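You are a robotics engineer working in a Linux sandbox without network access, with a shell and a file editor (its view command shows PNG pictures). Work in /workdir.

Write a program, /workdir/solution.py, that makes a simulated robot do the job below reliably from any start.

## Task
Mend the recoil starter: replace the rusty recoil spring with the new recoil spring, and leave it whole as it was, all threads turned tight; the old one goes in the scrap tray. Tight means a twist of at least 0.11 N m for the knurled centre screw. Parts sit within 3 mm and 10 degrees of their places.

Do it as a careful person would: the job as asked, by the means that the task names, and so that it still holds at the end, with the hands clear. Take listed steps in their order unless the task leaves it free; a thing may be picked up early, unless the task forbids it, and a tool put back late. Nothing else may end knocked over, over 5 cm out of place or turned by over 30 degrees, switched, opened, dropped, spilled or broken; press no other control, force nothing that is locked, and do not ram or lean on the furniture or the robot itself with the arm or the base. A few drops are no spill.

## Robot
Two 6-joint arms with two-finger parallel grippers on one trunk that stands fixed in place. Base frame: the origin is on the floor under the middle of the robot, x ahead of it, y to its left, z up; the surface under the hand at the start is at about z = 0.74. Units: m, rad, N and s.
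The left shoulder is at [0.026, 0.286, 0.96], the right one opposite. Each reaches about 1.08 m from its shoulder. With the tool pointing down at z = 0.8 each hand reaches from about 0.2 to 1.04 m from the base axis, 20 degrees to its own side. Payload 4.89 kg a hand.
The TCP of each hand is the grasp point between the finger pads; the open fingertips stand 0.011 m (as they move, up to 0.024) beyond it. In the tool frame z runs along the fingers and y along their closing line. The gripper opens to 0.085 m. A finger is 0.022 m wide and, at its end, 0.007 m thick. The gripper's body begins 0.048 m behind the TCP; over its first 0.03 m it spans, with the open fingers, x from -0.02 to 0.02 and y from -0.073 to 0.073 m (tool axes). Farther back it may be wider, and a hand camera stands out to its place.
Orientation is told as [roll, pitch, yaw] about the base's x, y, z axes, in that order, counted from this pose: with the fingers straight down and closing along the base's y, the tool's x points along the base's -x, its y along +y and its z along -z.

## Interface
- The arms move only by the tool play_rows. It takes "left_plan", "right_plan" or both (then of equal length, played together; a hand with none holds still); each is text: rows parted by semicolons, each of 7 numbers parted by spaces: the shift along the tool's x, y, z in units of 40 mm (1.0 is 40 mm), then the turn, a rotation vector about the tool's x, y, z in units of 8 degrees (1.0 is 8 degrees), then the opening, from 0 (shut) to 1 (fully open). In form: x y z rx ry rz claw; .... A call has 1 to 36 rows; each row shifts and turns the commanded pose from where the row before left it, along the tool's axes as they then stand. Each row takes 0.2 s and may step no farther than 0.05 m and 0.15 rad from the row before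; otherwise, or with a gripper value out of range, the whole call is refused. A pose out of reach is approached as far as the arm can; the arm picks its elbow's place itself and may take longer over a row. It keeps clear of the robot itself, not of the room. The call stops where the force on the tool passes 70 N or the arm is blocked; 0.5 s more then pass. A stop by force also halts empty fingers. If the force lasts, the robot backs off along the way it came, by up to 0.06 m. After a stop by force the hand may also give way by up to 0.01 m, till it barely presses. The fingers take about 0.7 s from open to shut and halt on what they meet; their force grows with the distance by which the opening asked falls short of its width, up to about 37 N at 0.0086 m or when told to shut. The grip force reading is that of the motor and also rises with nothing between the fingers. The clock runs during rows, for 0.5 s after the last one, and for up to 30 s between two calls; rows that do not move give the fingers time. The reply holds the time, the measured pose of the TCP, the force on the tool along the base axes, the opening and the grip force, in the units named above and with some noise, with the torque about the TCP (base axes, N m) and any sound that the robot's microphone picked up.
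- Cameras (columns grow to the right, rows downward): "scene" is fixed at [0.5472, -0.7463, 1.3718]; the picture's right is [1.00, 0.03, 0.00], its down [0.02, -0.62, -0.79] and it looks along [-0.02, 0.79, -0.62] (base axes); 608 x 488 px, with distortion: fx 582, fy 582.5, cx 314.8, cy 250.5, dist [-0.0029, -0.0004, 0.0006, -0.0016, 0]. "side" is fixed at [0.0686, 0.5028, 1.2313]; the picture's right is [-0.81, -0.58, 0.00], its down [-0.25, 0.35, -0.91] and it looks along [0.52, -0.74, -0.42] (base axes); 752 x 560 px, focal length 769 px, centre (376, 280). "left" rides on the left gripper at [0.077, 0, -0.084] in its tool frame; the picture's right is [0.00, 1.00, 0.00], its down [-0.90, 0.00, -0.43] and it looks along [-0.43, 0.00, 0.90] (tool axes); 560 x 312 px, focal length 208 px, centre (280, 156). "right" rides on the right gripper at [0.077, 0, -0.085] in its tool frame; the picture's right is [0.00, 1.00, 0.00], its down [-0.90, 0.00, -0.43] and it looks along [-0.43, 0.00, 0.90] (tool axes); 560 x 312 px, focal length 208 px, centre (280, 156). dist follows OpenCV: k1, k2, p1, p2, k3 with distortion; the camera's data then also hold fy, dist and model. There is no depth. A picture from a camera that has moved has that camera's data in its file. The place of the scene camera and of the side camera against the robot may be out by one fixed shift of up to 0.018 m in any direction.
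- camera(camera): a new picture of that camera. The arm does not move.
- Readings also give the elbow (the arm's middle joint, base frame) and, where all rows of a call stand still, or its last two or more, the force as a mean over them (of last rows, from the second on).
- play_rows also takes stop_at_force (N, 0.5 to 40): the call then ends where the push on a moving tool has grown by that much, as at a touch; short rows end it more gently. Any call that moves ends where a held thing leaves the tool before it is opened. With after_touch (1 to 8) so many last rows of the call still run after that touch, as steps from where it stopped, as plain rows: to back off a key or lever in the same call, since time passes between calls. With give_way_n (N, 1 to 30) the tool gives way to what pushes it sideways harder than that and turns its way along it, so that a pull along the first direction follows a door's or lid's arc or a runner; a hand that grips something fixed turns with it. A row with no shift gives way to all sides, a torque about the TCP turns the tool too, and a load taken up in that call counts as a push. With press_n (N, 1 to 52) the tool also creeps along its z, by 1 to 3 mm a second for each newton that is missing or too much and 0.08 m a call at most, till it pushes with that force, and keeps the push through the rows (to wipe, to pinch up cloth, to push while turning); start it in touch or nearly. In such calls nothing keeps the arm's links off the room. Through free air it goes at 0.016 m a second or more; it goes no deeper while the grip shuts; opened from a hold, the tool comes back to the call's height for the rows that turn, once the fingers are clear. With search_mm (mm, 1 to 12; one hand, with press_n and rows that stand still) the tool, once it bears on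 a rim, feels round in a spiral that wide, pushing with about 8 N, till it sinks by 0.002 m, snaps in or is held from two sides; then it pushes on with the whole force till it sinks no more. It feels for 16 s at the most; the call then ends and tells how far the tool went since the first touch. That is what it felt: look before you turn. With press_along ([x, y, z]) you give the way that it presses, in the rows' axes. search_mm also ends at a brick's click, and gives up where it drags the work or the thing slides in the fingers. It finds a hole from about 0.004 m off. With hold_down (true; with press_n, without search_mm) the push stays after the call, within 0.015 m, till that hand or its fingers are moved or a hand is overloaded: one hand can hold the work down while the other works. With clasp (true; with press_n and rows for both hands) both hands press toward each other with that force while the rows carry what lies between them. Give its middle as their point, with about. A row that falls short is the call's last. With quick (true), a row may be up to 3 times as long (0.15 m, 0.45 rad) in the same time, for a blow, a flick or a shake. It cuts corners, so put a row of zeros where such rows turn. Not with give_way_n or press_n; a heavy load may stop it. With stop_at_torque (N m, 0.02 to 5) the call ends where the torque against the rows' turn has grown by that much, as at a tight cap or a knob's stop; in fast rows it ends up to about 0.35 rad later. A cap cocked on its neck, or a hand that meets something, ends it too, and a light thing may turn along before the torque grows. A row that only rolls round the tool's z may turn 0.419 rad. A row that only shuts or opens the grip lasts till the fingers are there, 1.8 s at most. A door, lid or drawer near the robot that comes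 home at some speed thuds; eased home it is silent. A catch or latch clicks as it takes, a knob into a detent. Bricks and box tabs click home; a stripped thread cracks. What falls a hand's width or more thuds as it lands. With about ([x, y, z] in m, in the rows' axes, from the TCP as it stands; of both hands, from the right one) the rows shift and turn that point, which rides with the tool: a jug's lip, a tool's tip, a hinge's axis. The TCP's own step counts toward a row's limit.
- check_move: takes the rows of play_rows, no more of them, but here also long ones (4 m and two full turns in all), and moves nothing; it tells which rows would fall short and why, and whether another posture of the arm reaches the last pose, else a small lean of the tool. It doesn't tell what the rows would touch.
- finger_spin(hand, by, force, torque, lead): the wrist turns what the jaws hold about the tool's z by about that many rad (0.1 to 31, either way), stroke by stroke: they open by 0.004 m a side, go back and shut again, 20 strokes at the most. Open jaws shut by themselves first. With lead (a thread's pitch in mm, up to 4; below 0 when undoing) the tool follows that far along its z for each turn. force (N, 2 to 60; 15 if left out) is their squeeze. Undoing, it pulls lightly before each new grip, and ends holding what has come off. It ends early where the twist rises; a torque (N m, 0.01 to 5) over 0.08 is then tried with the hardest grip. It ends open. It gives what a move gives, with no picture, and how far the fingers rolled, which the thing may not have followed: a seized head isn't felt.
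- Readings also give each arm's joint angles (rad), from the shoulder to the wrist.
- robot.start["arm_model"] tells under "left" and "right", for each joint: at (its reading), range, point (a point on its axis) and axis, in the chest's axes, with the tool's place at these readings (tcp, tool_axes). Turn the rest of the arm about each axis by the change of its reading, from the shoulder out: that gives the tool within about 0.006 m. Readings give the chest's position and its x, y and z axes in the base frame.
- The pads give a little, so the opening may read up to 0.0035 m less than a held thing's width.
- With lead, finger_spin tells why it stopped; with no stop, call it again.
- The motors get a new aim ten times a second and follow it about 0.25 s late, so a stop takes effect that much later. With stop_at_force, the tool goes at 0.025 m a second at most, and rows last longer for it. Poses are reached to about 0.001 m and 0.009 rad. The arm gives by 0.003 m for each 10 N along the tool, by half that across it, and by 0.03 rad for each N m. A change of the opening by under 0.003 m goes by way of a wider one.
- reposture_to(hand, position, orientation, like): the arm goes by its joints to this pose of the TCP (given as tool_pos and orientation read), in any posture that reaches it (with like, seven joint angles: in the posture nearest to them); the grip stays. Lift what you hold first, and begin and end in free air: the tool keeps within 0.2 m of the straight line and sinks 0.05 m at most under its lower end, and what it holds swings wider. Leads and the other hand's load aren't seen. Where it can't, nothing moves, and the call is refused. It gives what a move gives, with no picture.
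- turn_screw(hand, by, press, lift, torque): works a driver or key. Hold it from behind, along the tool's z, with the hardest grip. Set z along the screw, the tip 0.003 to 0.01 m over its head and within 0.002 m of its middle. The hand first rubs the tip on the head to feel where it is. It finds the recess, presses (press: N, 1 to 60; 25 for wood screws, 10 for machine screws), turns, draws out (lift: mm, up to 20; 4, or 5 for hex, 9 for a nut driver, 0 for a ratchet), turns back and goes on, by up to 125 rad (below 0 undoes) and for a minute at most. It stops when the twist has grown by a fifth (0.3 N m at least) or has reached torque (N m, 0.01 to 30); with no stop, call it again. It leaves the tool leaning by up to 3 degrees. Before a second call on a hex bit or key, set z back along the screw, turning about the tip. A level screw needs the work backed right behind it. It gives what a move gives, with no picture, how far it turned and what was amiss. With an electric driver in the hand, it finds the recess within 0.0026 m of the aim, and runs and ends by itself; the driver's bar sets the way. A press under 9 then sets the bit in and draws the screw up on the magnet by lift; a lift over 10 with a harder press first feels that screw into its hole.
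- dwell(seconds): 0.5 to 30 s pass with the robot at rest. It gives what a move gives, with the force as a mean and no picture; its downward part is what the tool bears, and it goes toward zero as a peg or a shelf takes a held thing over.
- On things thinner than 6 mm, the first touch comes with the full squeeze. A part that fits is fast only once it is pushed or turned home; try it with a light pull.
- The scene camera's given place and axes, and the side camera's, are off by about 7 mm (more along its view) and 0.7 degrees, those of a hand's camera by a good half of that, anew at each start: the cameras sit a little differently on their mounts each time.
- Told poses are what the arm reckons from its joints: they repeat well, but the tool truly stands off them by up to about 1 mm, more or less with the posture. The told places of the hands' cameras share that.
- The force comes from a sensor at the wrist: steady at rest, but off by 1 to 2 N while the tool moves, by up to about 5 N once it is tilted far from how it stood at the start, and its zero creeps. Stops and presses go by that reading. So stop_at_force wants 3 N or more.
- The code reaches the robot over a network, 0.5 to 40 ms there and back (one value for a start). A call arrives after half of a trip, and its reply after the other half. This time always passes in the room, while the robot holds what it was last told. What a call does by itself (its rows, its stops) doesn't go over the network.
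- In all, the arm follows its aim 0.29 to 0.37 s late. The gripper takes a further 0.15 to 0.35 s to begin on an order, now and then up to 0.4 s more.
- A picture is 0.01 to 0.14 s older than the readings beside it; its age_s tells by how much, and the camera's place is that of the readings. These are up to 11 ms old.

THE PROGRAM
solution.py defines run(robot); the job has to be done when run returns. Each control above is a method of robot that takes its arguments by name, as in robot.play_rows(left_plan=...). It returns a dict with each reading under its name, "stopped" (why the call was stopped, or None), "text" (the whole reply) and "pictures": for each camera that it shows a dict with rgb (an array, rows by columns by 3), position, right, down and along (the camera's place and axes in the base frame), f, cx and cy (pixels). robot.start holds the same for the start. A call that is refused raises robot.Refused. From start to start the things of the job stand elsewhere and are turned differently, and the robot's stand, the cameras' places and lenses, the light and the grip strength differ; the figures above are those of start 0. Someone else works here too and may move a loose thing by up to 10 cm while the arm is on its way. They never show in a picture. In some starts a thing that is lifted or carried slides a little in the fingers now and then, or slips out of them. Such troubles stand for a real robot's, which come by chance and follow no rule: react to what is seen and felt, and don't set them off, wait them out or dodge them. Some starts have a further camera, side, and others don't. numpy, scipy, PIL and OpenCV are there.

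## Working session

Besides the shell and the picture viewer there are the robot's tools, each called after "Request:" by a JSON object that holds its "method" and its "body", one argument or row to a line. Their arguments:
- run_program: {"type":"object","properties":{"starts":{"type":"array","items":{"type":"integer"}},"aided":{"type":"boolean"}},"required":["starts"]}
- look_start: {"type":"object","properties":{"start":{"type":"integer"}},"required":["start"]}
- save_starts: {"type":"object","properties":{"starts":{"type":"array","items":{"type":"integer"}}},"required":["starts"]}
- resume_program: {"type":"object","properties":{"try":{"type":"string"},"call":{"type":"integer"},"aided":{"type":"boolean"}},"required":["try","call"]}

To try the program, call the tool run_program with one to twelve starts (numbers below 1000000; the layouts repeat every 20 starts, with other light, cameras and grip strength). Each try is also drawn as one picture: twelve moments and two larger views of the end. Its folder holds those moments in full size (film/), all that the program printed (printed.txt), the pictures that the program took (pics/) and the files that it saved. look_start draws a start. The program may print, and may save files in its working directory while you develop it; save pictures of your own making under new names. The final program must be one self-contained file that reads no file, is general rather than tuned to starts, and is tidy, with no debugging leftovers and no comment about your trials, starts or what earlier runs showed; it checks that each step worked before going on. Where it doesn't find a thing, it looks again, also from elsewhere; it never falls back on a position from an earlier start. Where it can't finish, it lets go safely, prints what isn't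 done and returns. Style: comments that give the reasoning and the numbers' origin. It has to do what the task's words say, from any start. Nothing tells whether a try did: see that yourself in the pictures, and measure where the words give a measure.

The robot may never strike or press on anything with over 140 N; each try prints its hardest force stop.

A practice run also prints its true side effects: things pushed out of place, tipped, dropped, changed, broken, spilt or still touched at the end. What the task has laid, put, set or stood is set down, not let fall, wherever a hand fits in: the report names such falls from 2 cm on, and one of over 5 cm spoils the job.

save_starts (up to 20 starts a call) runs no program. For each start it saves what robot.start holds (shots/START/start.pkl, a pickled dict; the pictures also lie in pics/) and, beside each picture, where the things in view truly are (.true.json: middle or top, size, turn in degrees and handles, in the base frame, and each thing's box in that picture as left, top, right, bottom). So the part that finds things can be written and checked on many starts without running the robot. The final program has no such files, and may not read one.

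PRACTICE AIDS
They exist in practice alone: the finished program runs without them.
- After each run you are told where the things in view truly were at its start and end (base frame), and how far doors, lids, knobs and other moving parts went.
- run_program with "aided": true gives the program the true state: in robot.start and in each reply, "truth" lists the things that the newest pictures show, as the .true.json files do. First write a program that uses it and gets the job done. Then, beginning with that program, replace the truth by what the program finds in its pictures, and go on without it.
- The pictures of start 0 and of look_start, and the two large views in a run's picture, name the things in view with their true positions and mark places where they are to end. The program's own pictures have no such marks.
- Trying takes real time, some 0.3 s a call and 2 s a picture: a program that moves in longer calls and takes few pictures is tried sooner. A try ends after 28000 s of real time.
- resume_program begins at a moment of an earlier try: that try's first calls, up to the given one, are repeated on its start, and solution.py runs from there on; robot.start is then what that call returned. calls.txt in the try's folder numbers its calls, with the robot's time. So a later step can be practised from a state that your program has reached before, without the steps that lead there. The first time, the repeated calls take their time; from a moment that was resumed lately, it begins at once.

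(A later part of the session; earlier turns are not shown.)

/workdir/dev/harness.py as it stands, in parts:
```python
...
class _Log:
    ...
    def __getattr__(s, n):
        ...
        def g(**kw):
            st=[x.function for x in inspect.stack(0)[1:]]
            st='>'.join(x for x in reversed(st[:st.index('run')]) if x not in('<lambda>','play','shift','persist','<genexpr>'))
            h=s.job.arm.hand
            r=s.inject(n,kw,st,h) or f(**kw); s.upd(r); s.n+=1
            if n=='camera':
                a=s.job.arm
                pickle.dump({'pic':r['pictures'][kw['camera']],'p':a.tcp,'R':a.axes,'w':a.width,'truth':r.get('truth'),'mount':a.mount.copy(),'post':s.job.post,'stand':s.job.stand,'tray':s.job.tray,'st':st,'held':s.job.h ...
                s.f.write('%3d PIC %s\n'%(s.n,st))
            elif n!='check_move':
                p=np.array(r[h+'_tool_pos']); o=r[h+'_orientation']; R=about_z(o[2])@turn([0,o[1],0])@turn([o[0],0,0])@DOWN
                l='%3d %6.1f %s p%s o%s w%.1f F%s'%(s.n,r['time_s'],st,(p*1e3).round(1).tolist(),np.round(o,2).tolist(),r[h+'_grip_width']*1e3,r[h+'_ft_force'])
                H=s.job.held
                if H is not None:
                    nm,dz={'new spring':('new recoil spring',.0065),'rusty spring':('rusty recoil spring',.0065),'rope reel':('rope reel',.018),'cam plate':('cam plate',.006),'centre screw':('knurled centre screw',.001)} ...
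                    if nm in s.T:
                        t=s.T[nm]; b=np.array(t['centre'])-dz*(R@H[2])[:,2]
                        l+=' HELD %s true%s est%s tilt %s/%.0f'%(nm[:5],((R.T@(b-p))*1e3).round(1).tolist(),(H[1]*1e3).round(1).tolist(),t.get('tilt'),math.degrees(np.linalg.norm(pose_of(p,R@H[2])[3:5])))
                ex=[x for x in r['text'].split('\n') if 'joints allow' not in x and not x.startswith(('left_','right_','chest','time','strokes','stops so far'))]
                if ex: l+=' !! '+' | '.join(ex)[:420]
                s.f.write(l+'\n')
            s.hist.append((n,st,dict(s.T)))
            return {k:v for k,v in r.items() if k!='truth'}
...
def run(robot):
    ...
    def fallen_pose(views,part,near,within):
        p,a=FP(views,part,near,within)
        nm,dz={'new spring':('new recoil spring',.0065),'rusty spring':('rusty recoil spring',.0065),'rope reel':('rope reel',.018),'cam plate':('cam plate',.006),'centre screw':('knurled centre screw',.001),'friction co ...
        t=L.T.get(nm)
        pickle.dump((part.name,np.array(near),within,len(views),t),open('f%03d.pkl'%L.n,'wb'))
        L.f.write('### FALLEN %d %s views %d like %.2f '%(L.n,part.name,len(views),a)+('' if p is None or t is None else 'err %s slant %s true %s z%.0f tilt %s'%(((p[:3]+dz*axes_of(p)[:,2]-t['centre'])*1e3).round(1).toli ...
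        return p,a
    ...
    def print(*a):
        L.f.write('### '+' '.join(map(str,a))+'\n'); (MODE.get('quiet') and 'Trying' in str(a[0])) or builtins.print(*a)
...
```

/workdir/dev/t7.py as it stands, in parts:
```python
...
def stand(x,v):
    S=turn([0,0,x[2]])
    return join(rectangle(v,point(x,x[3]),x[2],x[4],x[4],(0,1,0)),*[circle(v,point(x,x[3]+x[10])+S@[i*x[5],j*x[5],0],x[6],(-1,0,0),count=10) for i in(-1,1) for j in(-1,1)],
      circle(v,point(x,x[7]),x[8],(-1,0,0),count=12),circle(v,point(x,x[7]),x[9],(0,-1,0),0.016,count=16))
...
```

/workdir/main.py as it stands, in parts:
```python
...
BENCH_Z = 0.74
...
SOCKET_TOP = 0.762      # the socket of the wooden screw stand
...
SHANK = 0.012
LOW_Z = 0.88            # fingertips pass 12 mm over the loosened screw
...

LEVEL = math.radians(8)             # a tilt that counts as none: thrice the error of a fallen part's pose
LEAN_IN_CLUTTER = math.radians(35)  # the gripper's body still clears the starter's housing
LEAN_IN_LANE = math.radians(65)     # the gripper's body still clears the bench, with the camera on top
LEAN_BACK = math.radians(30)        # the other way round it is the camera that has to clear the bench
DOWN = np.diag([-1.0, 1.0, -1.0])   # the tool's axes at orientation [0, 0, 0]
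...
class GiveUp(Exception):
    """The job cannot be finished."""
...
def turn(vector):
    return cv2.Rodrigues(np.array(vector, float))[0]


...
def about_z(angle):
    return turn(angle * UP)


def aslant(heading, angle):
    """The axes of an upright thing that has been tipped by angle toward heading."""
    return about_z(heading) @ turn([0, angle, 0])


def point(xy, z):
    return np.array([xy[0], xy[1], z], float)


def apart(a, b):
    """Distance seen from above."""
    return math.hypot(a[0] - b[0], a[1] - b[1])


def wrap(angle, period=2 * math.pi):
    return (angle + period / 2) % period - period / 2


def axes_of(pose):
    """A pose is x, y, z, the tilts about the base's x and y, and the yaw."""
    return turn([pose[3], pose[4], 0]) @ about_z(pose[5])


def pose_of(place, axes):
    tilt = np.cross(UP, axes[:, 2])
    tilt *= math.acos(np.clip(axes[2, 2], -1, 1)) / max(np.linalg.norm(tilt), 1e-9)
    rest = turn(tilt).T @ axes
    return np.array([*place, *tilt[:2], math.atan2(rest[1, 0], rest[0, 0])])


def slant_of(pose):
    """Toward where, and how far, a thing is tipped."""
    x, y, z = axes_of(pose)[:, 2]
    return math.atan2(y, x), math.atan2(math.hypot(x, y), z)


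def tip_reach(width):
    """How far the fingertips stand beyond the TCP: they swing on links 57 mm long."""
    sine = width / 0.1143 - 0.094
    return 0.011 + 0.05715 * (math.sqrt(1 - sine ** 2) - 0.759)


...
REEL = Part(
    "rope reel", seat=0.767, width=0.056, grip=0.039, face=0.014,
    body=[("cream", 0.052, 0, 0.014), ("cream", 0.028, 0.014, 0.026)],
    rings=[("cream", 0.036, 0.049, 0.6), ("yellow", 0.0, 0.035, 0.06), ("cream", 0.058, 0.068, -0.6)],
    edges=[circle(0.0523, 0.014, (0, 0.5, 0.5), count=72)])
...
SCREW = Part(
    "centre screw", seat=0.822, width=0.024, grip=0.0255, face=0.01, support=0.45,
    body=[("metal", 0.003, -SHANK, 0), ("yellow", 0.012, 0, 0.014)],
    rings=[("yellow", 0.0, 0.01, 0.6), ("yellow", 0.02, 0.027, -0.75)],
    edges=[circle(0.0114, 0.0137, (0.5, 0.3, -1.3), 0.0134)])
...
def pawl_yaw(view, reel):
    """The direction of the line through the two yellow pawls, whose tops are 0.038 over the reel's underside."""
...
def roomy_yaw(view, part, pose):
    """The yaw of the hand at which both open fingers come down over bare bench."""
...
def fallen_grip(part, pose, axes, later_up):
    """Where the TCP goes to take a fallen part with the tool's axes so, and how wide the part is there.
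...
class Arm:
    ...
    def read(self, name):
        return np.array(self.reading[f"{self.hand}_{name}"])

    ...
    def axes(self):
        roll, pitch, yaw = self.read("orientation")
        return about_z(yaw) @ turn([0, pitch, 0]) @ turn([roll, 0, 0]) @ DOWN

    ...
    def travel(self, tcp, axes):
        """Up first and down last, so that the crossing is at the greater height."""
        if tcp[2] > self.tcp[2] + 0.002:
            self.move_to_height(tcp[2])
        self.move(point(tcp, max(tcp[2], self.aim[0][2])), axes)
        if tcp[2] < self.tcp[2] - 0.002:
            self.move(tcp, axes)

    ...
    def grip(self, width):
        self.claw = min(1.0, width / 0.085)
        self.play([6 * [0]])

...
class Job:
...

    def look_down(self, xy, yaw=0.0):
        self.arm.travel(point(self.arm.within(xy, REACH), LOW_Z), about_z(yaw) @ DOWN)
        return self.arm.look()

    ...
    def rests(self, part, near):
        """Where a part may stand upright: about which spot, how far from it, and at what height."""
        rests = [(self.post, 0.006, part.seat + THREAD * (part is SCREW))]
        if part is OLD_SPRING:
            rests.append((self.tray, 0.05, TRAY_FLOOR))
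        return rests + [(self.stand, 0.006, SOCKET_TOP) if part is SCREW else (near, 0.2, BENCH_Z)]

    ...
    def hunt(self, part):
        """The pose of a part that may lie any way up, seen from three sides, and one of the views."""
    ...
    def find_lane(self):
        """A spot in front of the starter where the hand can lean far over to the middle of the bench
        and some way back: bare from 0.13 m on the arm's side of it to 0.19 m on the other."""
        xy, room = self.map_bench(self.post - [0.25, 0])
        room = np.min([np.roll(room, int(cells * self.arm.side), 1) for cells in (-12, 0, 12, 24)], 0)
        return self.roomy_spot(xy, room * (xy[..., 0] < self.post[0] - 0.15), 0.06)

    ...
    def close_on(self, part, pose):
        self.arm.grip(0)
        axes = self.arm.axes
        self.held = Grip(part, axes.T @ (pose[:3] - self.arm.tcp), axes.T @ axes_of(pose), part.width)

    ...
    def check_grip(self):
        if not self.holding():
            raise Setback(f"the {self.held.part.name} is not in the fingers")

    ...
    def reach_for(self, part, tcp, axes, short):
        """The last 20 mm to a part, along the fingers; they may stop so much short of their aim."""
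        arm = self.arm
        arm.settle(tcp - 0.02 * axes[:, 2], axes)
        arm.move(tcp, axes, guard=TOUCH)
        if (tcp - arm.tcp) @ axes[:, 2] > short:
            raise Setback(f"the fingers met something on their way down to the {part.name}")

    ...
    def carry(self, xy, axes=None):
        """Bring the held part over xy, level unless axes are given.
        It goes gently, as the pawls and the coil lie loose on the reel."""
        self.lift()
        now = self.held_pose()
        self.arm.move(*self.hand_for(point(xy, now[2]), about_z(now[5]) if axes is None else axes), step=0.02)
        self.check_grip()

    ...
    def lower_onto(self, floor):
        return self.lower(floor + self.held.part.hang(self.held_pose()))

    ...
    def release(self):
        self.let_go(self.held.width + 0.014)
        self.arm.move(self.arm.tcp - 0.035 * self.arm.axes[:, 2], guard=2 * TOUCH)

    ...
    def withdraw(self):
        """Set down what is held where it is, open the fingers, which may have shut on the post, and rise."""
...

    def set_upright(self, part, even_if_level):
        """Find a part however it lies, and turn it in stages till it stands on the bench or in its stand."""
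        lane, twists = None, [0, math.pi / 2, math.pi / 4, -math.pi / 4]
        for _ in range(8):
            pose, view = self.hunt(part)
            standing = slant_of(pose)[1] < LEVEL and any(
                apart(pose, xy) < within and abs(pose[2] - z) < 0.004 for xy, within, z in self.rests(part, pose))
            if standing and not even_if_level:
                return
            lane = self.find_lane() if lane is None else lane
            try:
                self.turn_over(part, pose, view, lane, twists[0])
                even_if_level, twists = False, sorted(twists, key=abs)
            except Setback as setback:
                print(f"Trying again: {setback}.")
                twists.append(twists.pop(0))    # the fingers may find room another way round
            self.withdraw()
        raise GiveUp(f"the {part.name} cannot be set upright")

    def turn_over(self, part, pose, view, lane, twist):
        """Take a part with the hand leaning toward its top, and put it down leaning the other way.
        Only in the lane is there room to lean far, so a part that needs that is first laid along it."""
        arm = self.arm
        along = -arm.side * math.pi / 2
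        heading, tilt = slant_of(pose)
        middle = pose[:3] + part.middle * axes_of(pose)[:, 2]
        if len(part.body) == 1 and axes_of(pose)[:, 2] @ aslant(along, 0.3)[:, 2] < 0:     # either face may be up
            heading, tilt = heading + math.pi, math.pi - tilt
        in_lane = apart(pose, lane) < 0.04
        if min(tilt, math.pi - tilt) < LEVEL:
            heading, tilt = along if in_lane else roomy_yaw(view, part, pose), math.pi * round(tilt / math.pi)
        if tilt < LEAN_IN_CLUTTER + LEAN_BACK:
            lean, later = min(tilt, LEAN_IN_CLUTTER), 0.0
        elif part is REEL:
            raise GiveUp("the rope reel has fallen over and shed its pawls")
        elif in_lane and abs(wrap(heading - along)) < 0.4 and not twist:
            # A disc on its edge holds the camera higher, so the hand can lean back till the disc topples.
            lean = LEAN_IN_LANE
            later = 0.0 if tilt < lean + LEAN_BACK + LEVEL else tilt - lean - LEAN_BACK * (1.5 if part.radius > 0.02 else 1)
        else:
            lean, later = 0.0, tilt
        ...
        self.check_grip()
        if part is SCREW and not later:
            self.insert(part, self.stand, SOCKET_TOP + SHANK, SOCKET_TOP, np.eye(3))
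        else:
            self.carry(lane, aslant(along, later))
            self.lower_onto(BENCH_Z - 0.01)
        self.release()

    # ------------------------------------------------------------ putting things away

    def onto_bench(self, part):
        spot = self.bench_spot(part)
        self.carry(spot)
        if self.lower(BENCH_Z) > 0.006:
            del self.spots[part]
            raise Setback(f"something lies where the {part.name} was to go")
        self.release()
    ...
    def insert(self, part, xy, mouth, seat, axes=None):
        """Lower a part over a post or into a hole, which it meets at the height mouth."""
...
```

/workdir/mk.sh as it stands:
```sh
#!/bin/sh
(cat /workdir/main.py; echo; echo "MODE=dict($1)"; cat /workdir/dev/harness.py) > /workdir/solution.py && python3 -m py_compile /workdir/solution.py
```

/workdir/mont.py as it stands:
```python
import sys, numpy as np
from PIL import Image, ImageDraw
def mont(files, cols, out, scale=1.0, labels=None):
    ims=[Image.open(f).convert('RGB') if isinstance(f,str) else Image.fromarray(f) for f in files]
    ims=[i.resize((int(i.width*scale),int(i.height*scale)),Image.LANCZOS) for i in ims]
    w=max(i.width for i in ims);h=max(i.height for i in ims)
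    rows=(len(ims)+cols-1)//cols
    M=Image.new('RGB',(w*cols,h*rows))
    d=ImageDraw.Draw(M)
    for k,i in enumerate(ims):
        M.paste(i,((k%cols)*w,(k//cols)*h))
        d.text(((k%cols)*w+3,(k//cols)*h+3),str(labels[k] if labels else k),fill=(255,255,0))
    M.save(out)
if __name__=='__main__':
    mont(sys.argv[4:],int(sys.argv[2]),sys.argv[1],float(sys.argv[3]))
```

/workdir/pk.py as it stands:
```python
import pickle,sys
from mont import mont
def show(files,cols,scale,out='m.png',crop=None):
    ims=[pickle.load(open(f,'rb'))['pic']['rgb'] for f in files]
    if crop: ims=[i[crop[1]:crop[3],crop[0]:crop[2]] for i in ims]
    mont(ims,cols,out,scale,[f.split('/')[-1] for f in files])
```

Request:
{"method": "run_program", "body": {
  "starts": [0,2,9],
  "aided": true
}}

```text
start 0: the program ran to its end; ended at 571 s after 199 calls; force stops 0; side effects: none; picture: runs/029_start0/film.png
truly, at the start (base frame, m): new recoil spring middle [0.454, 0.042, 0.747], turned -13.0 degrees; rope reel middle [0.61, 0.02, 0.785], turned -90.0 degrees; yellow starter pawl middle [0.61, 0.002, 0.8], turned -90.0 degrees; yellow starter pawl middle [0.61, 0.038, 0.8], turned 90.0 degrees; friction coil middle [0.61, 0.02, 0.801], turned -90.0 degrees; cam plate middle [0.61, 0.02, 0.815], turned -90.0 degrees; knurled centre screw middle [0.61, 0.02, 0.823], turned -90.0 degrees; scrap tray top [0.57, -0.285, 0.744], turned 90.0 degrees; scrap tray middle [0.57, -0.285, 0.754], turned -90.0 degrees; starter leaflet middle [0.849, -0.085, 0.873], turned -77.0 degrees
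truly, at the end (base frame, m): new recoil spring middle [0.454, 0.042, 0.747], turned -13.0 degrees; rope reel middle [0.61, 0.02, 0.785], turned -90.0 degrees; yellow starter pawl middle [0.61, 0.002, 0.8], turned -90.0 degrees; yellow starter pawl middle [0.61, 0.038, 0.8], turned 90.0 degrees; friction coil middle [0.61, 0.02, 0.801], turned -90.0 degrees; cam plate middle [0.61, 0.02, 0.815], turned -90.0 degrees; knurled centre screw middle [0.584, -0.119, 0.762], turned -35.0 degrees; scrap tray top [0.57, -0.285, 0.744], turned 90.0 degrees; scrap tray middle [0.57, -0.285, 0.754], turned -90.0 degrees; starter leaflet middle [0.849, -0.085, 0.873], turned -77.0 degrees; bronze pivot bush middle [0.64, -0.62, 0.757], turned -90.0 degrees
Stopped: the centre screw cannot be set upright. Not done: put the screw in its stand.

start 2: the program ran to its end; ended at 805 s after 274 calls; force stops 0; side effects: none; picture: runs/029_start2/film.png
truly, at the start (base frame, m): new recoil spring middle [0.431, -0.125, 0.747], turned 6.0 degrees; rope reel middle [0.51, 0.02, 0.785], turned -90.0 degrees; yellow starter pawl middle [0.51, 0.002, 0.8], turned -90.0 degrees; yellow starter pawl middle [0.51, 0.039, 0.8], turned 90.0 degrees; cam plate middle [0.51, 0.02, 0.815], turned -90.0 degrees; knurled centre screw middle [0.51, 0.02, 0.823], turned -90.0 degrees; scrap tray top [0.47, -0.285, 0.744], turned 90.0 degrees; starter leaflet middle [0.754, -0.097, 0.873], turned -106.0 degrees; scrap tray middle [0.47, -0.285, 0.754], turned -90.0 degrees
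truly, at the end (base frame, m): new recoil spring middle [0.431, -0.125, 0.747], turned 6.0 degrees; rope reel middle [0.51, 0.02, 0.785], turned -90.0 degrees; yellow starter pawl middle [0.51, 0.002, 0.8], turned -90.0 degrees; yellow starter pawl middle [0.51, 0.038, 0.8], turned 90.0 degrees; friction coil middle [0.51, 0.02, 0.801], turned -90.0 degrees; cam plate middle [0.51, 0.02, 0.815], turned -90.0 degrees; knurled centre screw middle [0.501, -0.144, 0.763], turned 84.0 degrees; scrap tray top [0.47, -0.285, 0.744], turned 90.0 degrees; scrap tray middle [0.47, -0.285, 0.754], turned -90.0 degrees; starter leaflet middle [0.754, -0.097, 0.873], turned -106.0 degrees; bronze pivot bush middle [0.54, -0.62, 0.757], turned -90.0 degrees; bronze pivot bush middle [0.54, -0.67, 0.757], turned -90.0 degrees; rubber damper middle [0.598, -0.62, 0.756], turned -90.0 degrees; rubber damper middle [0.598, -0.67, 0.756], turned -90.0 degrees
The starter is mended, and the rusty spring is in the scrap tray.

start 9: the program ran to its end; ended at 447 s after 141 calls; force stops 0; side effects: none; picture: runs/029_start9/film.png
truly, at the start (base frame, m): new recoil spring middle [0.464, -0.01, 0.747], turned -30.0 degrees; rope reel middle [0.56, 0.17, 0.785], turned -90.0 degrees; yellow starter pawl middle [0.56, 0.152, 0.8], turned -90.0 degrees; yellow starter pawl middle [0.56, 0.188, 0.8], turned 90.0 degrees; cam plate middle [0.56, 0.17, 0.815], turned -90.0 degrees; knurled centre screw middle [0.56, 0.17, 0.823], turned -90.0 degrees; scrap tray top [0.52, -0.135, 0.744], turned 90.0 degrees; scrap tray middle [0.52, -0.135, 0.754], turned -90.0 degrees; starter leaflet middle [0.791, 0.112, 0.873], turned -104.0 degrees
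truly, at the end (base frame, m): new recoil spring middle [0.464, -0.01, 0.747], turned -30.0 degrees; rope reel middle [0.56, 0.17, 0.785], turned -90.0 degrees; yellow starter pawl middle [0.56, 0.152, 0.8], turned -90.0 degrees; yellow starter pawl middle [0.56, 0.188, 0.8], turned 90.0 degrees; friction coil middle [0.56, 0.17, 0.801], turned -90.0 degrees; cam plate middle [0.56, 0.17, 0.815], turned -90.0 degrees; knurled centre screw middle [0.55, 0.005, 0.763], turned 106.0 degrees; scrap tray top [0.52, -0.135, 0.744], turned 90.0 degrees; scrap tray middle [0.52, -0.135, 0.754], turned -90.0 degrees; starter leaflet middle [0.791, 0.112, 0.873], turned -104.0 degrees; bronze pivot bush middle [0.59, -0.52, 0.757], turned -90.0 degrees; bronze pivot bush middle [0.59, -0.47, 0.757], turned -90.0 degrees; rubber damper middle [0.648, -0.52, 0.756], turned -90.0 degrees; rubber damper middle [0.648, -0.47, 0.756], turned -90.0 degrees
The starter is mended, and the rusty spring is in the scrap tray.
```

```bash
cd /workdir && cat > an.py <<'EOF'
import sys,re,glob,numpy as np
# brief account of harness runs: prints, searches, grips and releases of fallen parts
for d in sys.argv[1:]:
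  for f in sorted(glob.glob('runs/%s*/log.txt'%d),key=lambda x:(x.split('_')[0],int(re.findall(r'start(\d+)',x)[0]))):
    print('==',f)
    for l in open(f):
        l=l.rstrip()
        m=re.search(r'true\[(.*?)\] est\[(.*?)\] tilt (\S+)/(\d+)',l)
        show=l.startswith('###') and 'mended' not in l and 'left the tool' not in l and 'does not stand' not in l or 'feel_for_hole' in l
        if m and 'let_go' not in l and 'w0.0' not in l and re.search('lower|lift',l):
            e=np.array(eval(m[1]))-np.array(eval(m[2]))
            if abs(e).max()>2.5 or abs(float(m[3])-float(m[4]))>4: show=True
        if '!!' in l and not re.search('fingers rolled|changed by as much|torque grew|left the tool',l): show=True
        l=re.sub(r'move_to_height>|>move\b|set_upright>| HELD \w+|stopped in row \d+ \(left hand\): | \d+\.\d (?=[a-z])',lambda m:' ' if m[0][1].isdigit() else '',l)
        if show: print(re.sub(r'the commanded pose.*|the force on the tool changed.*','',l)[:260])
EOF
python3 an.py 029
```

```text
== runs/029_start0/log.txt
### DROP call 62 z871 centre screw into_stand carry 4/9: [-27.0, -139.0] z762 tilt 180 yaw -34.0
### FALLEN 78 centre screw views 3 like 0.80 err [-0.7, 0.3, -1.2] slant [2.0, 178.0] true [-27.0, -139.0] z762 tilt 180
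### Trying again: the centre screw is not in the fingers.
### FALLEN 98 centre screw views 3 like 0.77 err [-0.4, -0.6, -0.9] slant [22.0, 177.0] true [-27.0, -139.0] z762 tilt 180
### Trying again: the centre screw is not in the fingers.
### FALLEN 113 centre screw views 3 like 0.78 err [-0.3, 0.2, -0.4] slant [-9.0, 177.0] true [-27.0, -139.0] z762 tilt 180
### Trying again: the centre screw is not in the fingers.
### FALLEN 128 centre screw views 3 like 0.76 err [-0.5, 0.0, -0.8] slant [14.0, 176.0] true [-27.0, -139.0] z762 tilt 180
### Trying again: the centre screw is not in the fingers.
### FALLEN 143 centre screw views 3 like 0.77 err [-0.4, -0.2, -0.6] slant [6.0, 174.0] true [-27.0, -139.0] z762 tilt 180
### Trying again: the centre screw is not in the fingers.
### FALLEN 158 centre screw views 3 like 0.77 err [-0.1, 0.4, -0.5] slant [-31.0, 174.0] true [-27.0, -139.0] z762 tilt 180
### Trying again: the centre screw is not in the fingers.
### FALLEN 173 centre screw views 3 like 0.77 err [-0.7, 0.1, -0.5] slant [15.0, 172.0] true [-26.0, -139.0] z762 tilt 180
### Trying again: the centre screw is not in the fingers.
### FALLEN 188 centre screw views 3 like 0.76 err [0.8, -0.3, -1.1] slant [4.0, 175.0] true [-27.0, -139.0] z762 tilt 180
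### Trying again: the centre screw is not in the fingers.
### Stopped: the centre screw cannot be set upright. Not done: put the screw in its stand.
== runs/029_start2/log.txt
### DROP call 56 z871 centre screw into_stand carry 1/14: [-35.0, -102.0] z752 tilt 90 yaw -26.0
### FALLEN 72 centre screw views 3 like 0.69 err [-0.5, 1.5, -0.0] slant [60.0, 90.0] true [-35.0, -102.0] z752 tilt 90
### FALLEN 78 centre screw views 3 like 0.67 err [-0.2, 1.7, 0.2] slant [62.0, 87.0] true [-35.0, -102.0] z752 tilt 90
### FALLEN 102 centre screw views 3 like 0.59 err [0.3, -0.2, -0.0] slant [-91.0, 90.0] true [-186.0, 39.0] z752 tilt 90
115  turn_over>insert>feel_for_hole p[489.1, -143.1, 791.8] o[-0.03, -0.44, 0.04] w23.9 F[-2.0, -2.0, 5.6] true[2.9, -0.4, 31.6] est[2.9, 0.7, 31.2] tilt 3/1 !! the left tool went since the first touch: [-0.0007, 0.0014, -0.0005]
### FALLEN 126 centre screw views 3 like 0.88 err [1.7, 0.3, -0.9] slant [-174.0, 10.0] true [-10.0, -165.0] z763 tilt 0
133  turn_over>insert>carry>lift>move p[497.3, -143.9, 871.4] o[0.0, 0.17, -3.03] w23.9 F[0.1, 0.6, -1.2] true[-0.4, 0.4, 24.7] est[0.5, 0.0, 26.5] tilt 1/10
138  turn_over>insert>lower>move p[500.7, -144.1, 799.0] o[0.0, -0.0, 0.0] w23.9 F[0.0, 0.3, 1.0] true[-1.3, -1.0, 25.0] est[0.5, 0.0, 26.5] tilt 10/0 !! 
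139  turn_over>insert>feel_for_hole p[497.8, -144.4, 788.5] o[0.0, 0.0, 0.0] w23.9 F[0.0, 0.3, 1.9] true[-1.3, -0.7, 25.5] est[0.5, 0.0, 26.5] tilt 9/0 !! the left tool went since the first touch: [-0.0025, -0.0001, -0.0105] | it sank and bears again, or is he
140  turn_over>insert>lower>move p[497.8, -144.4, 788.5] o[0.0, 0.0, 0.0] w23.9 F[0.1, 0.1, 1.4] true[-1.3, -0.7, 25.5] est[0.5, 0.0, 26.5] tilt 9/0 !! 
### FALLEN 150 centre screw views 3 like 0.88 err [2.2, 0.3, -1.8] slant [169.0, 10.0] true [-11.0, -166.0] z763 tilt 0
158  turn_over>insert>carry>lift>move p[495.3, -143.7, 872.4] o[-0.0, 0.18, 2.95] w23.6 F[0.1, 0.6, -1.0] true[-0.3, 0.7, 24.7] est[0.4, 0.8, 26.6] tilt 0/10
163  turn_over>insert>lower>move p[500.8, -144.7, 798.5] o[-0.01, 0.0, -0.0] w23.2 F[0.3, 0.4, 1.3] true[-1.2, -0.1, 24.5] est[0.4, 0.8, 26.6] tilt 10/0 !! 
164  turn_over>insert>feel_for_hole p[498.0, -144.4, 788.0] o[0.0, 0.01, -0.01] w23.2 F[0.0, 0.5, 2.0] true[-1.2, -0.6, 25.0] est[0.4, 0.8, 26.6] tilt 10/1 !! the left tool went since the first touch: [-0.0026, 0.0005, -0.0104] | it sank and bears again, or is
165  turn_over>insert>lower>move p[498.0, -144.5, 788.0] o[0.0, 0.01, -0.01] w23.2 F[0.8, 0.2, 1.2] true[-1.2, -0.5, 25.0] est[0.4, 0.8, 26.6] tilt 10/1 !! 
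### FALLEN 175 centre screw views 3 like 0.88 err [1.8, 0.7, -1.7] slant [-170.0, 11.0] true [-10.0, -166.0] z763 tilt 0
184  turn_over>insert>carry>lift>move p[496.5, -145.6, 871.0] o[0.0, 0.2, -2.97] w23.9 F[0.6, 1.1, -1.1] true[-1.4, 1.0, 25.2] est[-0.0, -0.1, 26.7] tilt 1/11
189  turn_over>insert>lower>move p[499.8, -143.8, 798.8] o[-0.0, -0.0, 0.0] w23.9 F[0.6, 1.1, 1.3] true[-2.2, -0.2, 24.8] est[-0.0, -0.1, 26.7] tilt 11/0 !! 
190  turn_over>insert>feel_for_hole p[497.2, -144.3, 788.3] o[-0.0, 0.01, 0.0] w23.9 F[0.3, 0.9, 1.8] true[-2.1, -0.6, 25.3] est[-0.0, -0.1, 26.7] tilt 10/1 !! the left tool went since the first touch: [-0.0026, -0.0005, -0.0103] | it sank and bears again, or 
191  turn_over>insert>lower>move p[497.1, -144.3, 788.3] o[-0.0, 0.01, 0.0] w23.9 F[0.9, 0.9, 1.0] true[-2.2, -0.6, 25.3] est[-0.0, -0.1, 26.7] tilt 11/1 !! 
### FALLEN 201 centre screw views 3 like 0.88 err [1.0, -0.1, -1.8] slant [171.0, 12.0] true [-10.0, -166.0] z763 tilt 0
211  turn_over>insert>carry>lift>move p[496.3, -144.1, 871.1] o[0.0, 0.2, 2.98] w23.2 F[0.7, 1.6, -0.8] true[-1.0, 0.2, 24.4] est[0.2, 0.2, 26.5] tilt 0/12
216  turn_over>insert>lower>move p[500.1, -144.2, 798.1] o[0.01, 0.0, -0.01] w23.2 F[1.0, 1.5, 1.6] true[-0.9, -0.0, 24.1] est[0.2, 0.2, 26.5] tilt 12/0 !! 
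217  turn_over>insert>feel_for_hole p[497.9, -144.5, 788.0] o[0.0, 0.01, -0.0] w23.2 F[0.4, 1.2, 2.3] true[-1.4, -0.5, 25.0] est[0.2, 0.2, 26.5] tilt 11/1 !! the left tool went since the first touch: [-0.0023, -0.0003, -0.0101] | it sank and bears again, or is
218  turn_over>insert>lower>move p[497.9, -144.5, 788.1] o[0.0, 0.01, -0.01] w23.2 F[0.8, 1.0, 1.7] true[-1.3, -0.5, 24.1] est[0.2, 0.2, 26.5] tilt 11/1 !! 
### FALLEN 228 centre screw views 3 like 0.88 err [0.7, 0.6, -1.4] slant [-161.0, 9.0] true [-10.0, -166.0] z763 tilt 0
237  turn_over>insert>carry>lift>move p[496.5, -145.4, 870.9] o[0.0, 0.16, -2.8] w23.9 F[1.0, 1.5, -0.8] true[-0.4, 0.7, 25.1] est[0.1, -0.2, 26.6] tilt 1/9
240  turn_over>insert>lower>move p[500.1, -143.7, 798.7] o[0.0, 0.0, -0.0] w23.9 F[1.0, 1.2, 1.6] true[-0.9, -0.4, 24.7] est[0.1, -0.2, 26.6] tilt 9/0 !! 
241  turn_over>insert>feel_for_hole p[498.1, -144.4, 788.1] o[0.0, -0.0, -0.0] w23.9 F[1.6, 0.7, 2.0] true[-0.9, -0.6, 25.1] est[0.1, -0.2, 26.6] tilt 9/0 !! the left tool went since the first touch: [-0.0018, -0.0005, -0.0104] | it sank and bears again, or is
242  turn_over>insert>lower>move p[498.1, -144.4, 788.1] o[0.0, -0.0, -0.0] w23.9 F[1.8, 0.6, 1.5] true[-0.9, -0.6, 25.1] est[0.1, -0.2, 26.6] tilt 9/0 !! 
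### FALLEN 252 centre screw views 3 like 0.87 err [0.7, 0.5, -1.7] slant [165.0, 6.0] true [-10.0, -166.0] z763 tilt 0
== runs/029_start9/log.txt
### DROP call 55 z871 centre screw into_stand carry 10/18: [50.0, -96.0] z752 tilt 90 yaw 28.0
### FALLEN 71 centre screw views 3 like 0.75 err [-0.0, 0.6, -0.0] slant [-65.0, 85.0] true [50.0, -96.0] z752 tilt 90
### FALLEN 77 centre screw views 3 like 0.77 err [0.2, 0.5, 0.0] slant [-61.0, 84.0] true [50.0, -96.0] z752 tilt 90
 89  turn_over>carry>lift>move p[612.6, 69.2, 864.3] o[0.0, -0.0, -1.07] w23.5 F[-0.2, 0.0, -0.4] true[7.4, 0.5, 19.4] est[7.1, -0.3, 19.8] tilt 90/84
 91  turn_over>lower_onto>lower>move p[380.4, 192.1, 771.1] o[0.0, 0.0, -1.57] w23.1 F[-0.3, -0.4, -0.3] true[7.8, 0.6, 19.2] est[7.1, -0.3, 19.8] tilt 90/84 !! 
### FALLEN 101 centre screw views 3 like 0.70 err [0.5, -0.5, 0.0] slant [-89.0, 86.0] true [-181.0, 29.0] z752 tilt 90
### FALLEN 123 centre screw views 3 like 0.90 err [0.2, 0.1, -0.8] slant [-165.0, 4.0] true [-9.0, -165.0] z763 tilt 0
```

```bash
cd /workdir && awk '$1>=79 && $1<=108' runs/029_start0/log.txt | grep -v PIC | grep -v hunt | cut -c1-220; python3 -c "
from pk import show
show(['runs/029_start0/c074.pkl','runs/029_start0/c076.pkl'],2,4,crop=(190,60,370,200))"
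```

```text
 79  303.3 set_upright>find_lane>map_bench>views_from_high>grip p[600.4, -126.8, 879.7] o[0.0, -0.0, 1.57] w84.8 F[-0.6, -0.1, -0.1]
 80  306.1 set_upright>find_lane>map_bench>views_from_high>travel>move_to_height>move p[601.2, -127.0, 1120.4] o[0.0, -0.0, 1.57] w84.8 F[-0.3, 0.3, -0.8]
 81  309.6 set_upright>find_lane>map_bench>views_from_high>travel>move p[359.9, 19.5, 1121.1] o[0.0, 0.0, 0.0] w84.8 F[0.0, -0.3, 0.1]
 83  311.3 set_upright>turn_over>grip p[359.9, 19.4, 1121.1] o[0.0, 0.0, 0.0] w38.4 F[-0.2, -0.4, -0.2]
 84  314.1 set_upright>turn_over>travel>move p[582.8, -118.6, 1120.8] o[0.0, 0.0, 0.79] w38.4 F[-0.5, -0.4, 0.2]
 85  316.9 set_upright>turn_over>travel>move p[583.0, -118.8, 880.8] o[0.0, 0.0, 0.79] w38.4 F[-0.6, -0.6, 0.0]
 86  318.2 set_upright>turn_over>move p[583.0, -118.6, 879.8] o[0.0, 0.0, 0.78] w38.4 F[-0.1, -0.1, -0.2]
 87  322.2 set_upright>turn_over>reach_for>settle>move p[582.8, -118.5, 809.5] o[0.0, 0.0, 0.78] w38.4 F[-1.1, -0.4, 0.0]
 88  324.2 set_upright>turn_over>reach_for>move p[582.7, -118.7, 789.0] o[0.0, 0.0, 0.79] w38.4 F[-0.3, -0.1, 0.2]
 89  325.7 set_upright>turn_over>close_on>grip p[582.7, -118.7, 788.9] o[0.0, 0.0, 0.79] w5.6 F[-0.3, -0.5, 0.2]
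 90  327.3 set_upright>withdraw>let_go>grip p[582.7, -118.7, 788.9] o[0.0, 0.0, 0.79] w29.9 F[-0.4, -0.4, 0.1]
 91  332.2 set_upright>withdraw>move_to_height>move p[582.4, -118.4, 880.5] o[0.0, 0.0, 0.79] w29.9 F[-1.4, 0.0, -0.2]
 99  348.3 set_upright>turn_over>grip p[582.7, -118.8, 880.7] o[0.0, 0.0, 1.57] w38.1 F[-0.2, -0.3, -0.1]
100  350.1 set_upright>turn_over>travel>move p[582.8, -119.6, 880.6] o[0.0, 0.0, 2.1] w38.1 F[-0.2, -0.3, 0.4]
101  351.3 set_upright>turn_over>move p[582.7, -119.7, 879.4] o[0.0, 0.0, 2.1] w38.1 F[-0.4, -0.5, -0.1]
102  355.4 set_upright>turn_over>reach_for>settle>move p[582.7, -119.5, 809.3] o[0.0, 0.0, 2.1] w38.1 F[-0.4, -0.1, 0.2]
103  357.4 set_upright>turn_over>reach_for>move p[582.6, -119.2, 789.6] o[0.0, 0.0, 2.1] w38.1 F[0.0, -0.4, 0.2]
104  358.8 set_upright>turn_over>close_on>grip p[582.5, -119.2, 789.6] o[0.0, 0.0, 2.1] w5.6 F[-0.7, 0.0, 0.1]
105  360.3 set_upright>withdraw>let_go>grip p[582.5, -119.2, 789.6] o[0.0, 0.0, 2.1] w29.9 F[0.0, -0.4, 0.0]
106  365.1 set_upright>withdraw>move_to_height>move p[582.8, -119.6, 880.7] o[0.0, 0.0, 2.1] w29.9 F[0.1, 0.4, -0.5]
```

View /workdir/m.png

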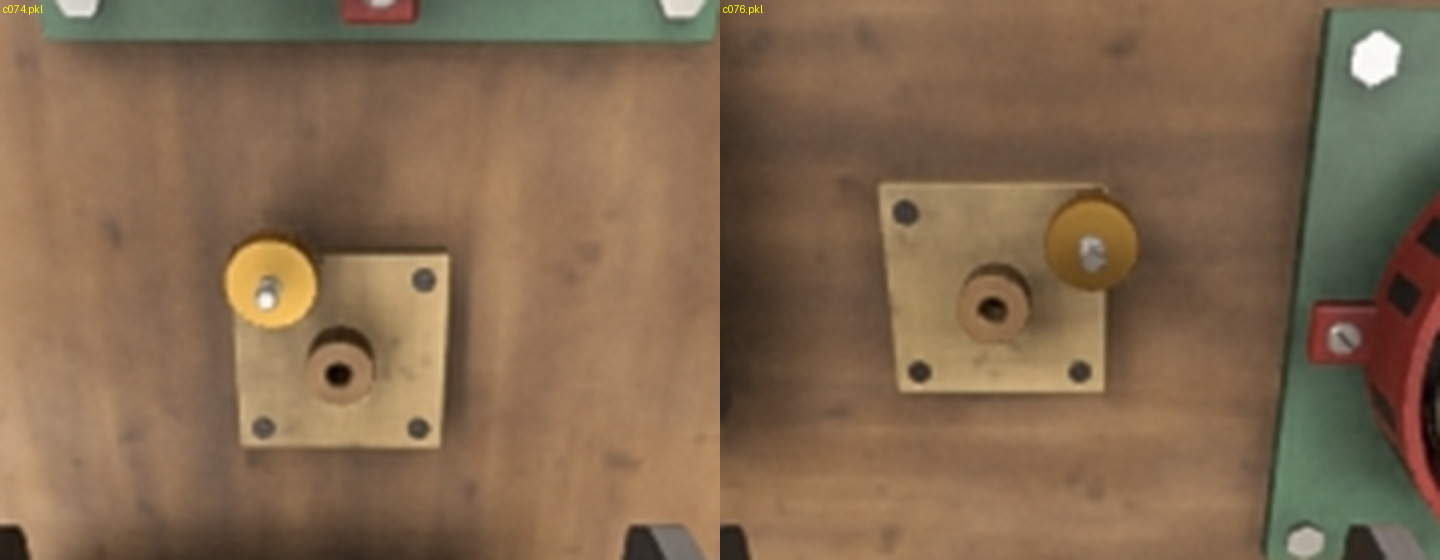

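```bash
cd /workdir && python3 - <<'EOF'
s=open('main.py').read()
def rep(a,b,n=1):
    global s
    assert s.count(a)==n,(a,s.count(a))
    s=s.replace(a,b)
a=s.index('def pose_of(place, axes):'); b=s.index('def tip_reach')
s=s[:a]+'''def slant_of(axes):
    """Toward where, and how far, a thing with these axes is tipped."""
    x, y, z = axes[:, 2]
    return math.atan2(y, x), math.atan2(math.hypot(x, y), z)


def pose_of(place, axes):
    heading, angle = slant_of(axes)
    tilt = angle * about_z(heading)[:, 1]
    rest = turn(tilt).T @ axes
    return np.array([*place, *tilt[:2], math.atan2(rest[1, 0], rest[0, 0])])


'''+s[b:]
rep("LEVEL = math.radians(8)             # a tilt that counts as none: thrice the error of a fallen part's pose",
    "SQUARE = math.radians(15)           # a fallen part's tilt is told to within this from its outline")
a=s.index('    def set_upright'); b=s.index('    # ------------------------------------------------------------ putting things away')
s=s[:a]+'''    def set_upright(self, part, even_if_level):
        """Find a part however it lies, and turn it in stages till it stands on the bench or in its stand."""
        lane, twists = None, [0, math.pi / 2, math.pi / 4, -math.pi / 4]
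        for _ in range(8):
            pose, view = self.hunt(part)
            standing = slant_of(axes_of(pose))[1] < SQUARE and any(
                apart(pose, xy) < within and abs(pose[2] - z) < 0.004 for xy, within, z in self.rests(part, pose))
            if standing and not even_if_level:
                return
            lane = self.find_lane() if lane is None else lane
            try:
                if self.turn_over(part, pose, view, lane, twists[0]) == 0:
                    return
                even_if_level, twists = False, sorted(twists, key=abs)
            except Setback as setback:
                print(f"Trying again: {setback}.")
                twists.append(twists.pop(0))    # the fingers may find room another way round
            self.withdraw()
        raise GiveUp(f"the {part.name} cannot be set upright")

    def turn_over(self, part, pose, view, lane, twist):
        """Take a part with the hand leaning toward its top, put it down leaning the other way, and give
        the tilt that it has then. Only the lane has room to lean far, so it may have to be laid there first."""
        along = -self.arm.side * math.pi / 2
        axis = axes_of(pose)[:, 2]
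        middle = pose[:3] + part.middle * axis
        heading, tilt = slant_of(axes_of(pose))
        if len(part.body) == 1 and axis @ aslant(along, 0.3)[:, 2] < 0:     # either face may be up
            heading, tilt = heading + math.pi, math.pi - tilt
        if abs(wrap(tilt, math.pi / 2)) < SQUARE:
            tilt = round(tilt / (math.pi / 2)) * math.pi / 2
        in_lane = apart(pose, lane) < 0.04
        if tilt in (0, math.pi):
            heading = along if in_lane else roomy_yaw(view, part, pose)
        if tilt < LEAN_IN_CLUTTER + LEAN_BACK:
            lean, later = min(tilt, LEAN_IN_CLUTTER), 0
        elif part is REEL:
            raise GiveUp("the rope reel has fallen over and shed its pawls")
        elif in_lane and abs(wrap(heading - along)) < 0.4 and not twist:
            # A disc on its edge holds the camera higher, so the hand can lean back till the disc topples.
            back = LEAN_BACK * (1.5 if part.radius > 0.02 and tilt > 2 else 1)
            lean, later = LEAN_IN_LANE, max(0, tilt - LEAN_IN_LANE - back)
        else:
            lean, later = 0, tilt
        if part is REEL:
            twist = wrap(pawl_yaw(view, pose) - heading, math.pi)
        lying = aslant(heading, tilt)
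        self.take_fallen(part, pose_of(middle - part.middle * lying[:, 2], lying),
                         aslant(heading, lean) @ about_z(twist) @ DOWN, aslant(heading, tilt - later)[:, 2])
        if part is SCREW and later == 0:
            self.insert(part, self.stand, SOCKET_TOP + SHANK, SOCKET_TOP, np.eye(3))
        else:
            self.carry(lane, aslant(along, later))
            self.lower_onto(BENCH_Z - 0.01)     # by touch, as it may not sit in the fingers as reckoned
        self.release()
        return later

    def take_fallen(self, part, pose, axes, later_up):
        arm = self.arm
        tcp, width = fallen_grip(part, pose, axes, later_up)
        arm.grip(width + 0.014)
        arm.travel(point(tcp - 0.02 * axes[:, 2], max(LOW_Z, tcp[2] + 0.04)), axes)
        self.reach_for(part, tcp, axes, short=0.005)
        self.close_on(part, pose)
        if arm.width > 0.008:   # it may have swung round as the fingers shut
            self.held = self.held._replace(width=arm.width)
        self.check_grip()

'''+s[b:]
rep('''    def look_down(self, xy, yaw=0.0):
''','''    def look_down(self, xy, yaw=0.0):
''')
open('main.py','w').write(s)
s=open('dev/harness.py').read()
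rep('slant_of(p)','slant_of(axes_of(p))')
open('dev/harness.py','w').write(s)
EOF
./mk.sh "drop=('new spring',),tops=('onto_bench',),phases=(0,1,0),times=4,p=1,quiet=1,tip=(0.7,1.2),steps=[0,'j.shift(NEW_SPRING,j.onto_bench)']"
```

```text
(no output)
```

Request:
{"method": "run_program", "body": {
  "starts": [1,13],
  "aided": true
}}

```text
start 1: the program ran to its end; ended at 95 s after 53 calls; force stops 0; side effects: none; picture: runs/030_start1/film.png
truly, at the start (base frame, m): new recoil spring middle [0.64, -0.095, 0.747], turned -176.0 degrees; rope reel middle [0.71, 0.12, 0.785], turned -90.0 degrees; yellow starter pawl middle [0.71, 0.102, 0.8], turned -90.0 degrees; yellow starter pawl middle [0.71, 0.138, 0.8], turned 90.0 degrees; cam plate middle [0.71, 0.12, 0.815], turned -90.0 degrees; knurled centre screw middle [0.71, 0.12, 0.823], turned -90.0 degrees; scrap tray top [0.506, -0.076, 0.744], turned -88.0 degrees; scrap tray middle [0.506, -0.076, 0.754], turned 92.0 degrees; bronze pivot bush middle [0.74, -0.52, 0.757], turned -90.0 degrees; rubber damper middle [0.798, -0.52, 0.756], turned -90.0 degrees; bronze pivot bush middle [0.74, -0.57, 0.757], turned -90.0 degrees; blue retaining cap middle [0.856, -0.52, 0.754], turned -90.0 degrees
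truly, at the end (base frame, m): new recoil spring middle [0.644, 0.305, 0.747], turned -176.0 degrees; rope reel middle [0.71, 0.12, 0.785], turned -90.0 degrees; yellow starter pawl middle [0.71, 0.102, 0.8], turned -90.0 degrees; yellow starter pawl middle [0.71, 0.138, 0.8], turned 90.0 degrees; friction coil middle [0.71, 0.12, 0.801], turned -90.0 degrees; cam plate middle [0.71, 0.12, 0.815], turned -90.0 degrees; knurled centre screw middle [0.71, 0.12, 0.823], turned -90.0 degrees; scrap tray top [0.506, -0.076, 0.744], turned -88.0 degrees; starter leaflet middle [0.935, 0.215, 0.873], turned -77.0 degrees
The starter is mended, and the rusty spring is in the scrap tray.

start 13: the program ran to its end; ended at 88 s after 51 calls; force stops 0; side effects: none; picture: runs/030_start13/film.png
truly, at the start (base frame, m): new recoil spring middle [0.802, -0.026, 0.747], turned -95.0 degrees; rope reel middle [0.771, 0.163, 0.785], turned -45.0 degrees; yellow starter pawl middle [0.784, 0.15, 0.8], turned -45.0 degrees; yellow starter pawl middle [0.758, 0.176, 0.8], turned 135.0 degrees; friction coil middle [0.771, 0.163, 0.801], turned -45.0 degrees; cam plate middle [0.771, 0.163, 0.815], turned -45.0 degrees; knurled centre screw middle [0.771, 0.163, 0.823], turned -45.0 degrees; scrap tray top [0.958, -0.081, 0.744], turned 135.0 degrees
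truly, at the end (base frame, m): new recoil spring middle [0.641, 0.032, 0.747], turned -95.0 degrees; rope reel middle [0.771, 0.163, 0.785], turned -45.0 degrees; yellow starter pawl middle [0.784, 0.15, 0.8], turned -45.0 degrees; yellow starter pawl middle [0.758, 0.176, 0.8], turned 135.0 degrees; friction coil middle [0.771, 0.163, 0.801], turned -45.0 degrees; cam plate middle [0.771, 0.163, 0.815], turned -45.0 degrees; knurled centre screw middle [0.771, 0.163, 0.823], turned -45.0 degrees; scrap tray top [0.958, -0.081, 0.744], turned 135.0 degrees; scrap tray middle [0.958, -0.081, 0.754], turned -45.0 degrees
The starter is mended, and the rusty spring is in the scrap tray.
```

```bash
cd /workdir && python3 an.py 030
```

```text
== runs/030_start1/log.txt
== runs/030_start13/log.txt
 25   survey>map_bench>views_from_high>travel>move p[858.5, 54.8, 1003.9] o[-0.0, -0.01, -0.0] w85.1 F[-0.1, 0.2, -0.1] !! left hand out of reach, approached as far as the arm can: row 5 (row 5: joint 3 at its end (1 is at the shoulder); short by 0.01 m and ra
 35   50.9 <module>>take>locate>look_down>travel p[774.8, 10.8, 1118.9] o[-0.0, -0.0, 0.0] w66.6 F[0.0, 1.0, 0.2] !! left hand out of reach, approached as far as the arm can: row 7 (row 7: joint 3 at its end (1 is at the shoulder); short by 0.016 m and rad)
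```

```bash
cd /workdir && sed -i "s/'persist','<genexpr>'/'persist','<genexpr>','<module>'/" dev/harness.py && ./mk.sh "drop=('new spring',),tops=('onto_bench',),phases=(0,1,0),times=4,p=1,quiet=1,tip=(0.7,1.2),steps=[0,'j.shift(NEW_SPRING,j.onto_bench)']"
```

```text
(no output)
```

Request:
{"method": "run_program", "body": {
  "starts": [1,13],
  "aided": true
}}

```text
start 1: the program ran to its end; ended at 504 s after 230 calls; force stops 0; side effects: none; picture: runs/031_start1/film.png
truly, at the start (base frame, m): new recoil spring middle [0.64, -0.095, 0.747], turned -176.0 degrees; rope reel middle [0.71, 0.12, 0.785], turned -90.0 degrees; yellow starter pawl middle [0.71, 0.102, 0.8], turned -90.0 degrees; yellow starter pawl middle [0.71, 0.138, 0.8], turned 90.0 degrees; cam plate middle [0.71, 0.12, 0.815], turned -90.0 degrees; knurled centre screw middle [0.71, 0.12, 0.823], turned -90.0 degrees; scrap tray top [0.506, -0.076, 0.744], turned -88.0 degrees; scrap tray middle [0.506, -0.076, 0.754], turned 92.0 degrees; bronze pivot bush middle [0.74, -0.52, 0.757], turned -90.0 degrees; rubber damper middle [0.798, -0.52, 0.756], turned -90.0 degrees; bronze pivot bush middle [0.74, -0.57, 0.757], turned -90.0 degrees; blue retaining cap middle [0.856, -0.52, 0.754], turned -90.0 degrees
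truly, at the end (base frame, m): new recoil spring middle [0.529, 0.348, 0.747], turned -43.0 degrees; rope reel middle [0.71, 0.12, 0.785], turned -90.0 degrees; yellow starter pawl middle [0.71, 0.102, 0.8], turned -90.0 degrees; yellow starter pawl middle [0.71, 0.138, 0.8], turned 90.0 degrees; cam plate middle [0.71, 0.12, 0.815], turned -90.0 degrees; knurled centre screw middle [0.71, 0.12, 0.823], turned -90.0 degrees; scrap tray top [0.506, -0.076, 0.744], turned -88.0 degrees; scrap tray middle [0.506, -0.076, 0.754], turned 92.0 degrees
Stopped: the new spring cannot be set upright. Not done: j.shift(NEW_SPRING,j.onto_bench).

start 13: the program ran to its end; ended at 228 s after 130 calls; force stops 0; side effects: none; picture: runs/031_start13/film.png
truly, at the start (base frame, m): new recoil spring middle [0.802, -0.026, 0.747], turned -95.0 degrees; rope reel middle [0.771, 0.163, 0.785], turned -45.0 degrees; yellow starter pawl middle [0.784, 0.15, 0.8], turned -45.0 degrees; yellow starter pawl middle [0.758, 0.176, 0.8], turned 135.0 degrees; friction coil middle [0.771, 0.163, 0.801], turned -45.0 degrees; cam plate middle [0.771, 0.163, 0.815], turned -45.0 degrees; knurled centre screw middle [0.771, 0.163, 0.823], turned -45.0 degrees; scrap tray top [0.958, -0.081, 0.744], turned 135.0 degrees
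truly, at the end (base frame, m): new recoil spring middle [0.647, 0.028, 0.747], turned -101.0 degrees; rope reel middle [0.771, 0.163, 0.785], turned -45.0 degrees; yellow starter pawl middle [0.784, 0.15, 0.8], turned -45.0 degrees; yellow starter pawl middle [0.758, 0.176, 0.8], turned 135.0 degrees; friction coil middle [0.771, 0.163, 0.801], turned -45.0 degrees; cam plate middle [0.771, 0.163, 0.815], turned -45.0 degrees; knurled centre screw middle [0.771, 0.163, 0.823], turned -45.0 degrees; scrap tray top [0.958, -0.081, 0.744], turned 135.0 degrees; scrap tray middle [0.958, -0.081, 0.754], turned -45.0 degrees
The starter is mended, and the rusty spring is in the scrap tray.
```

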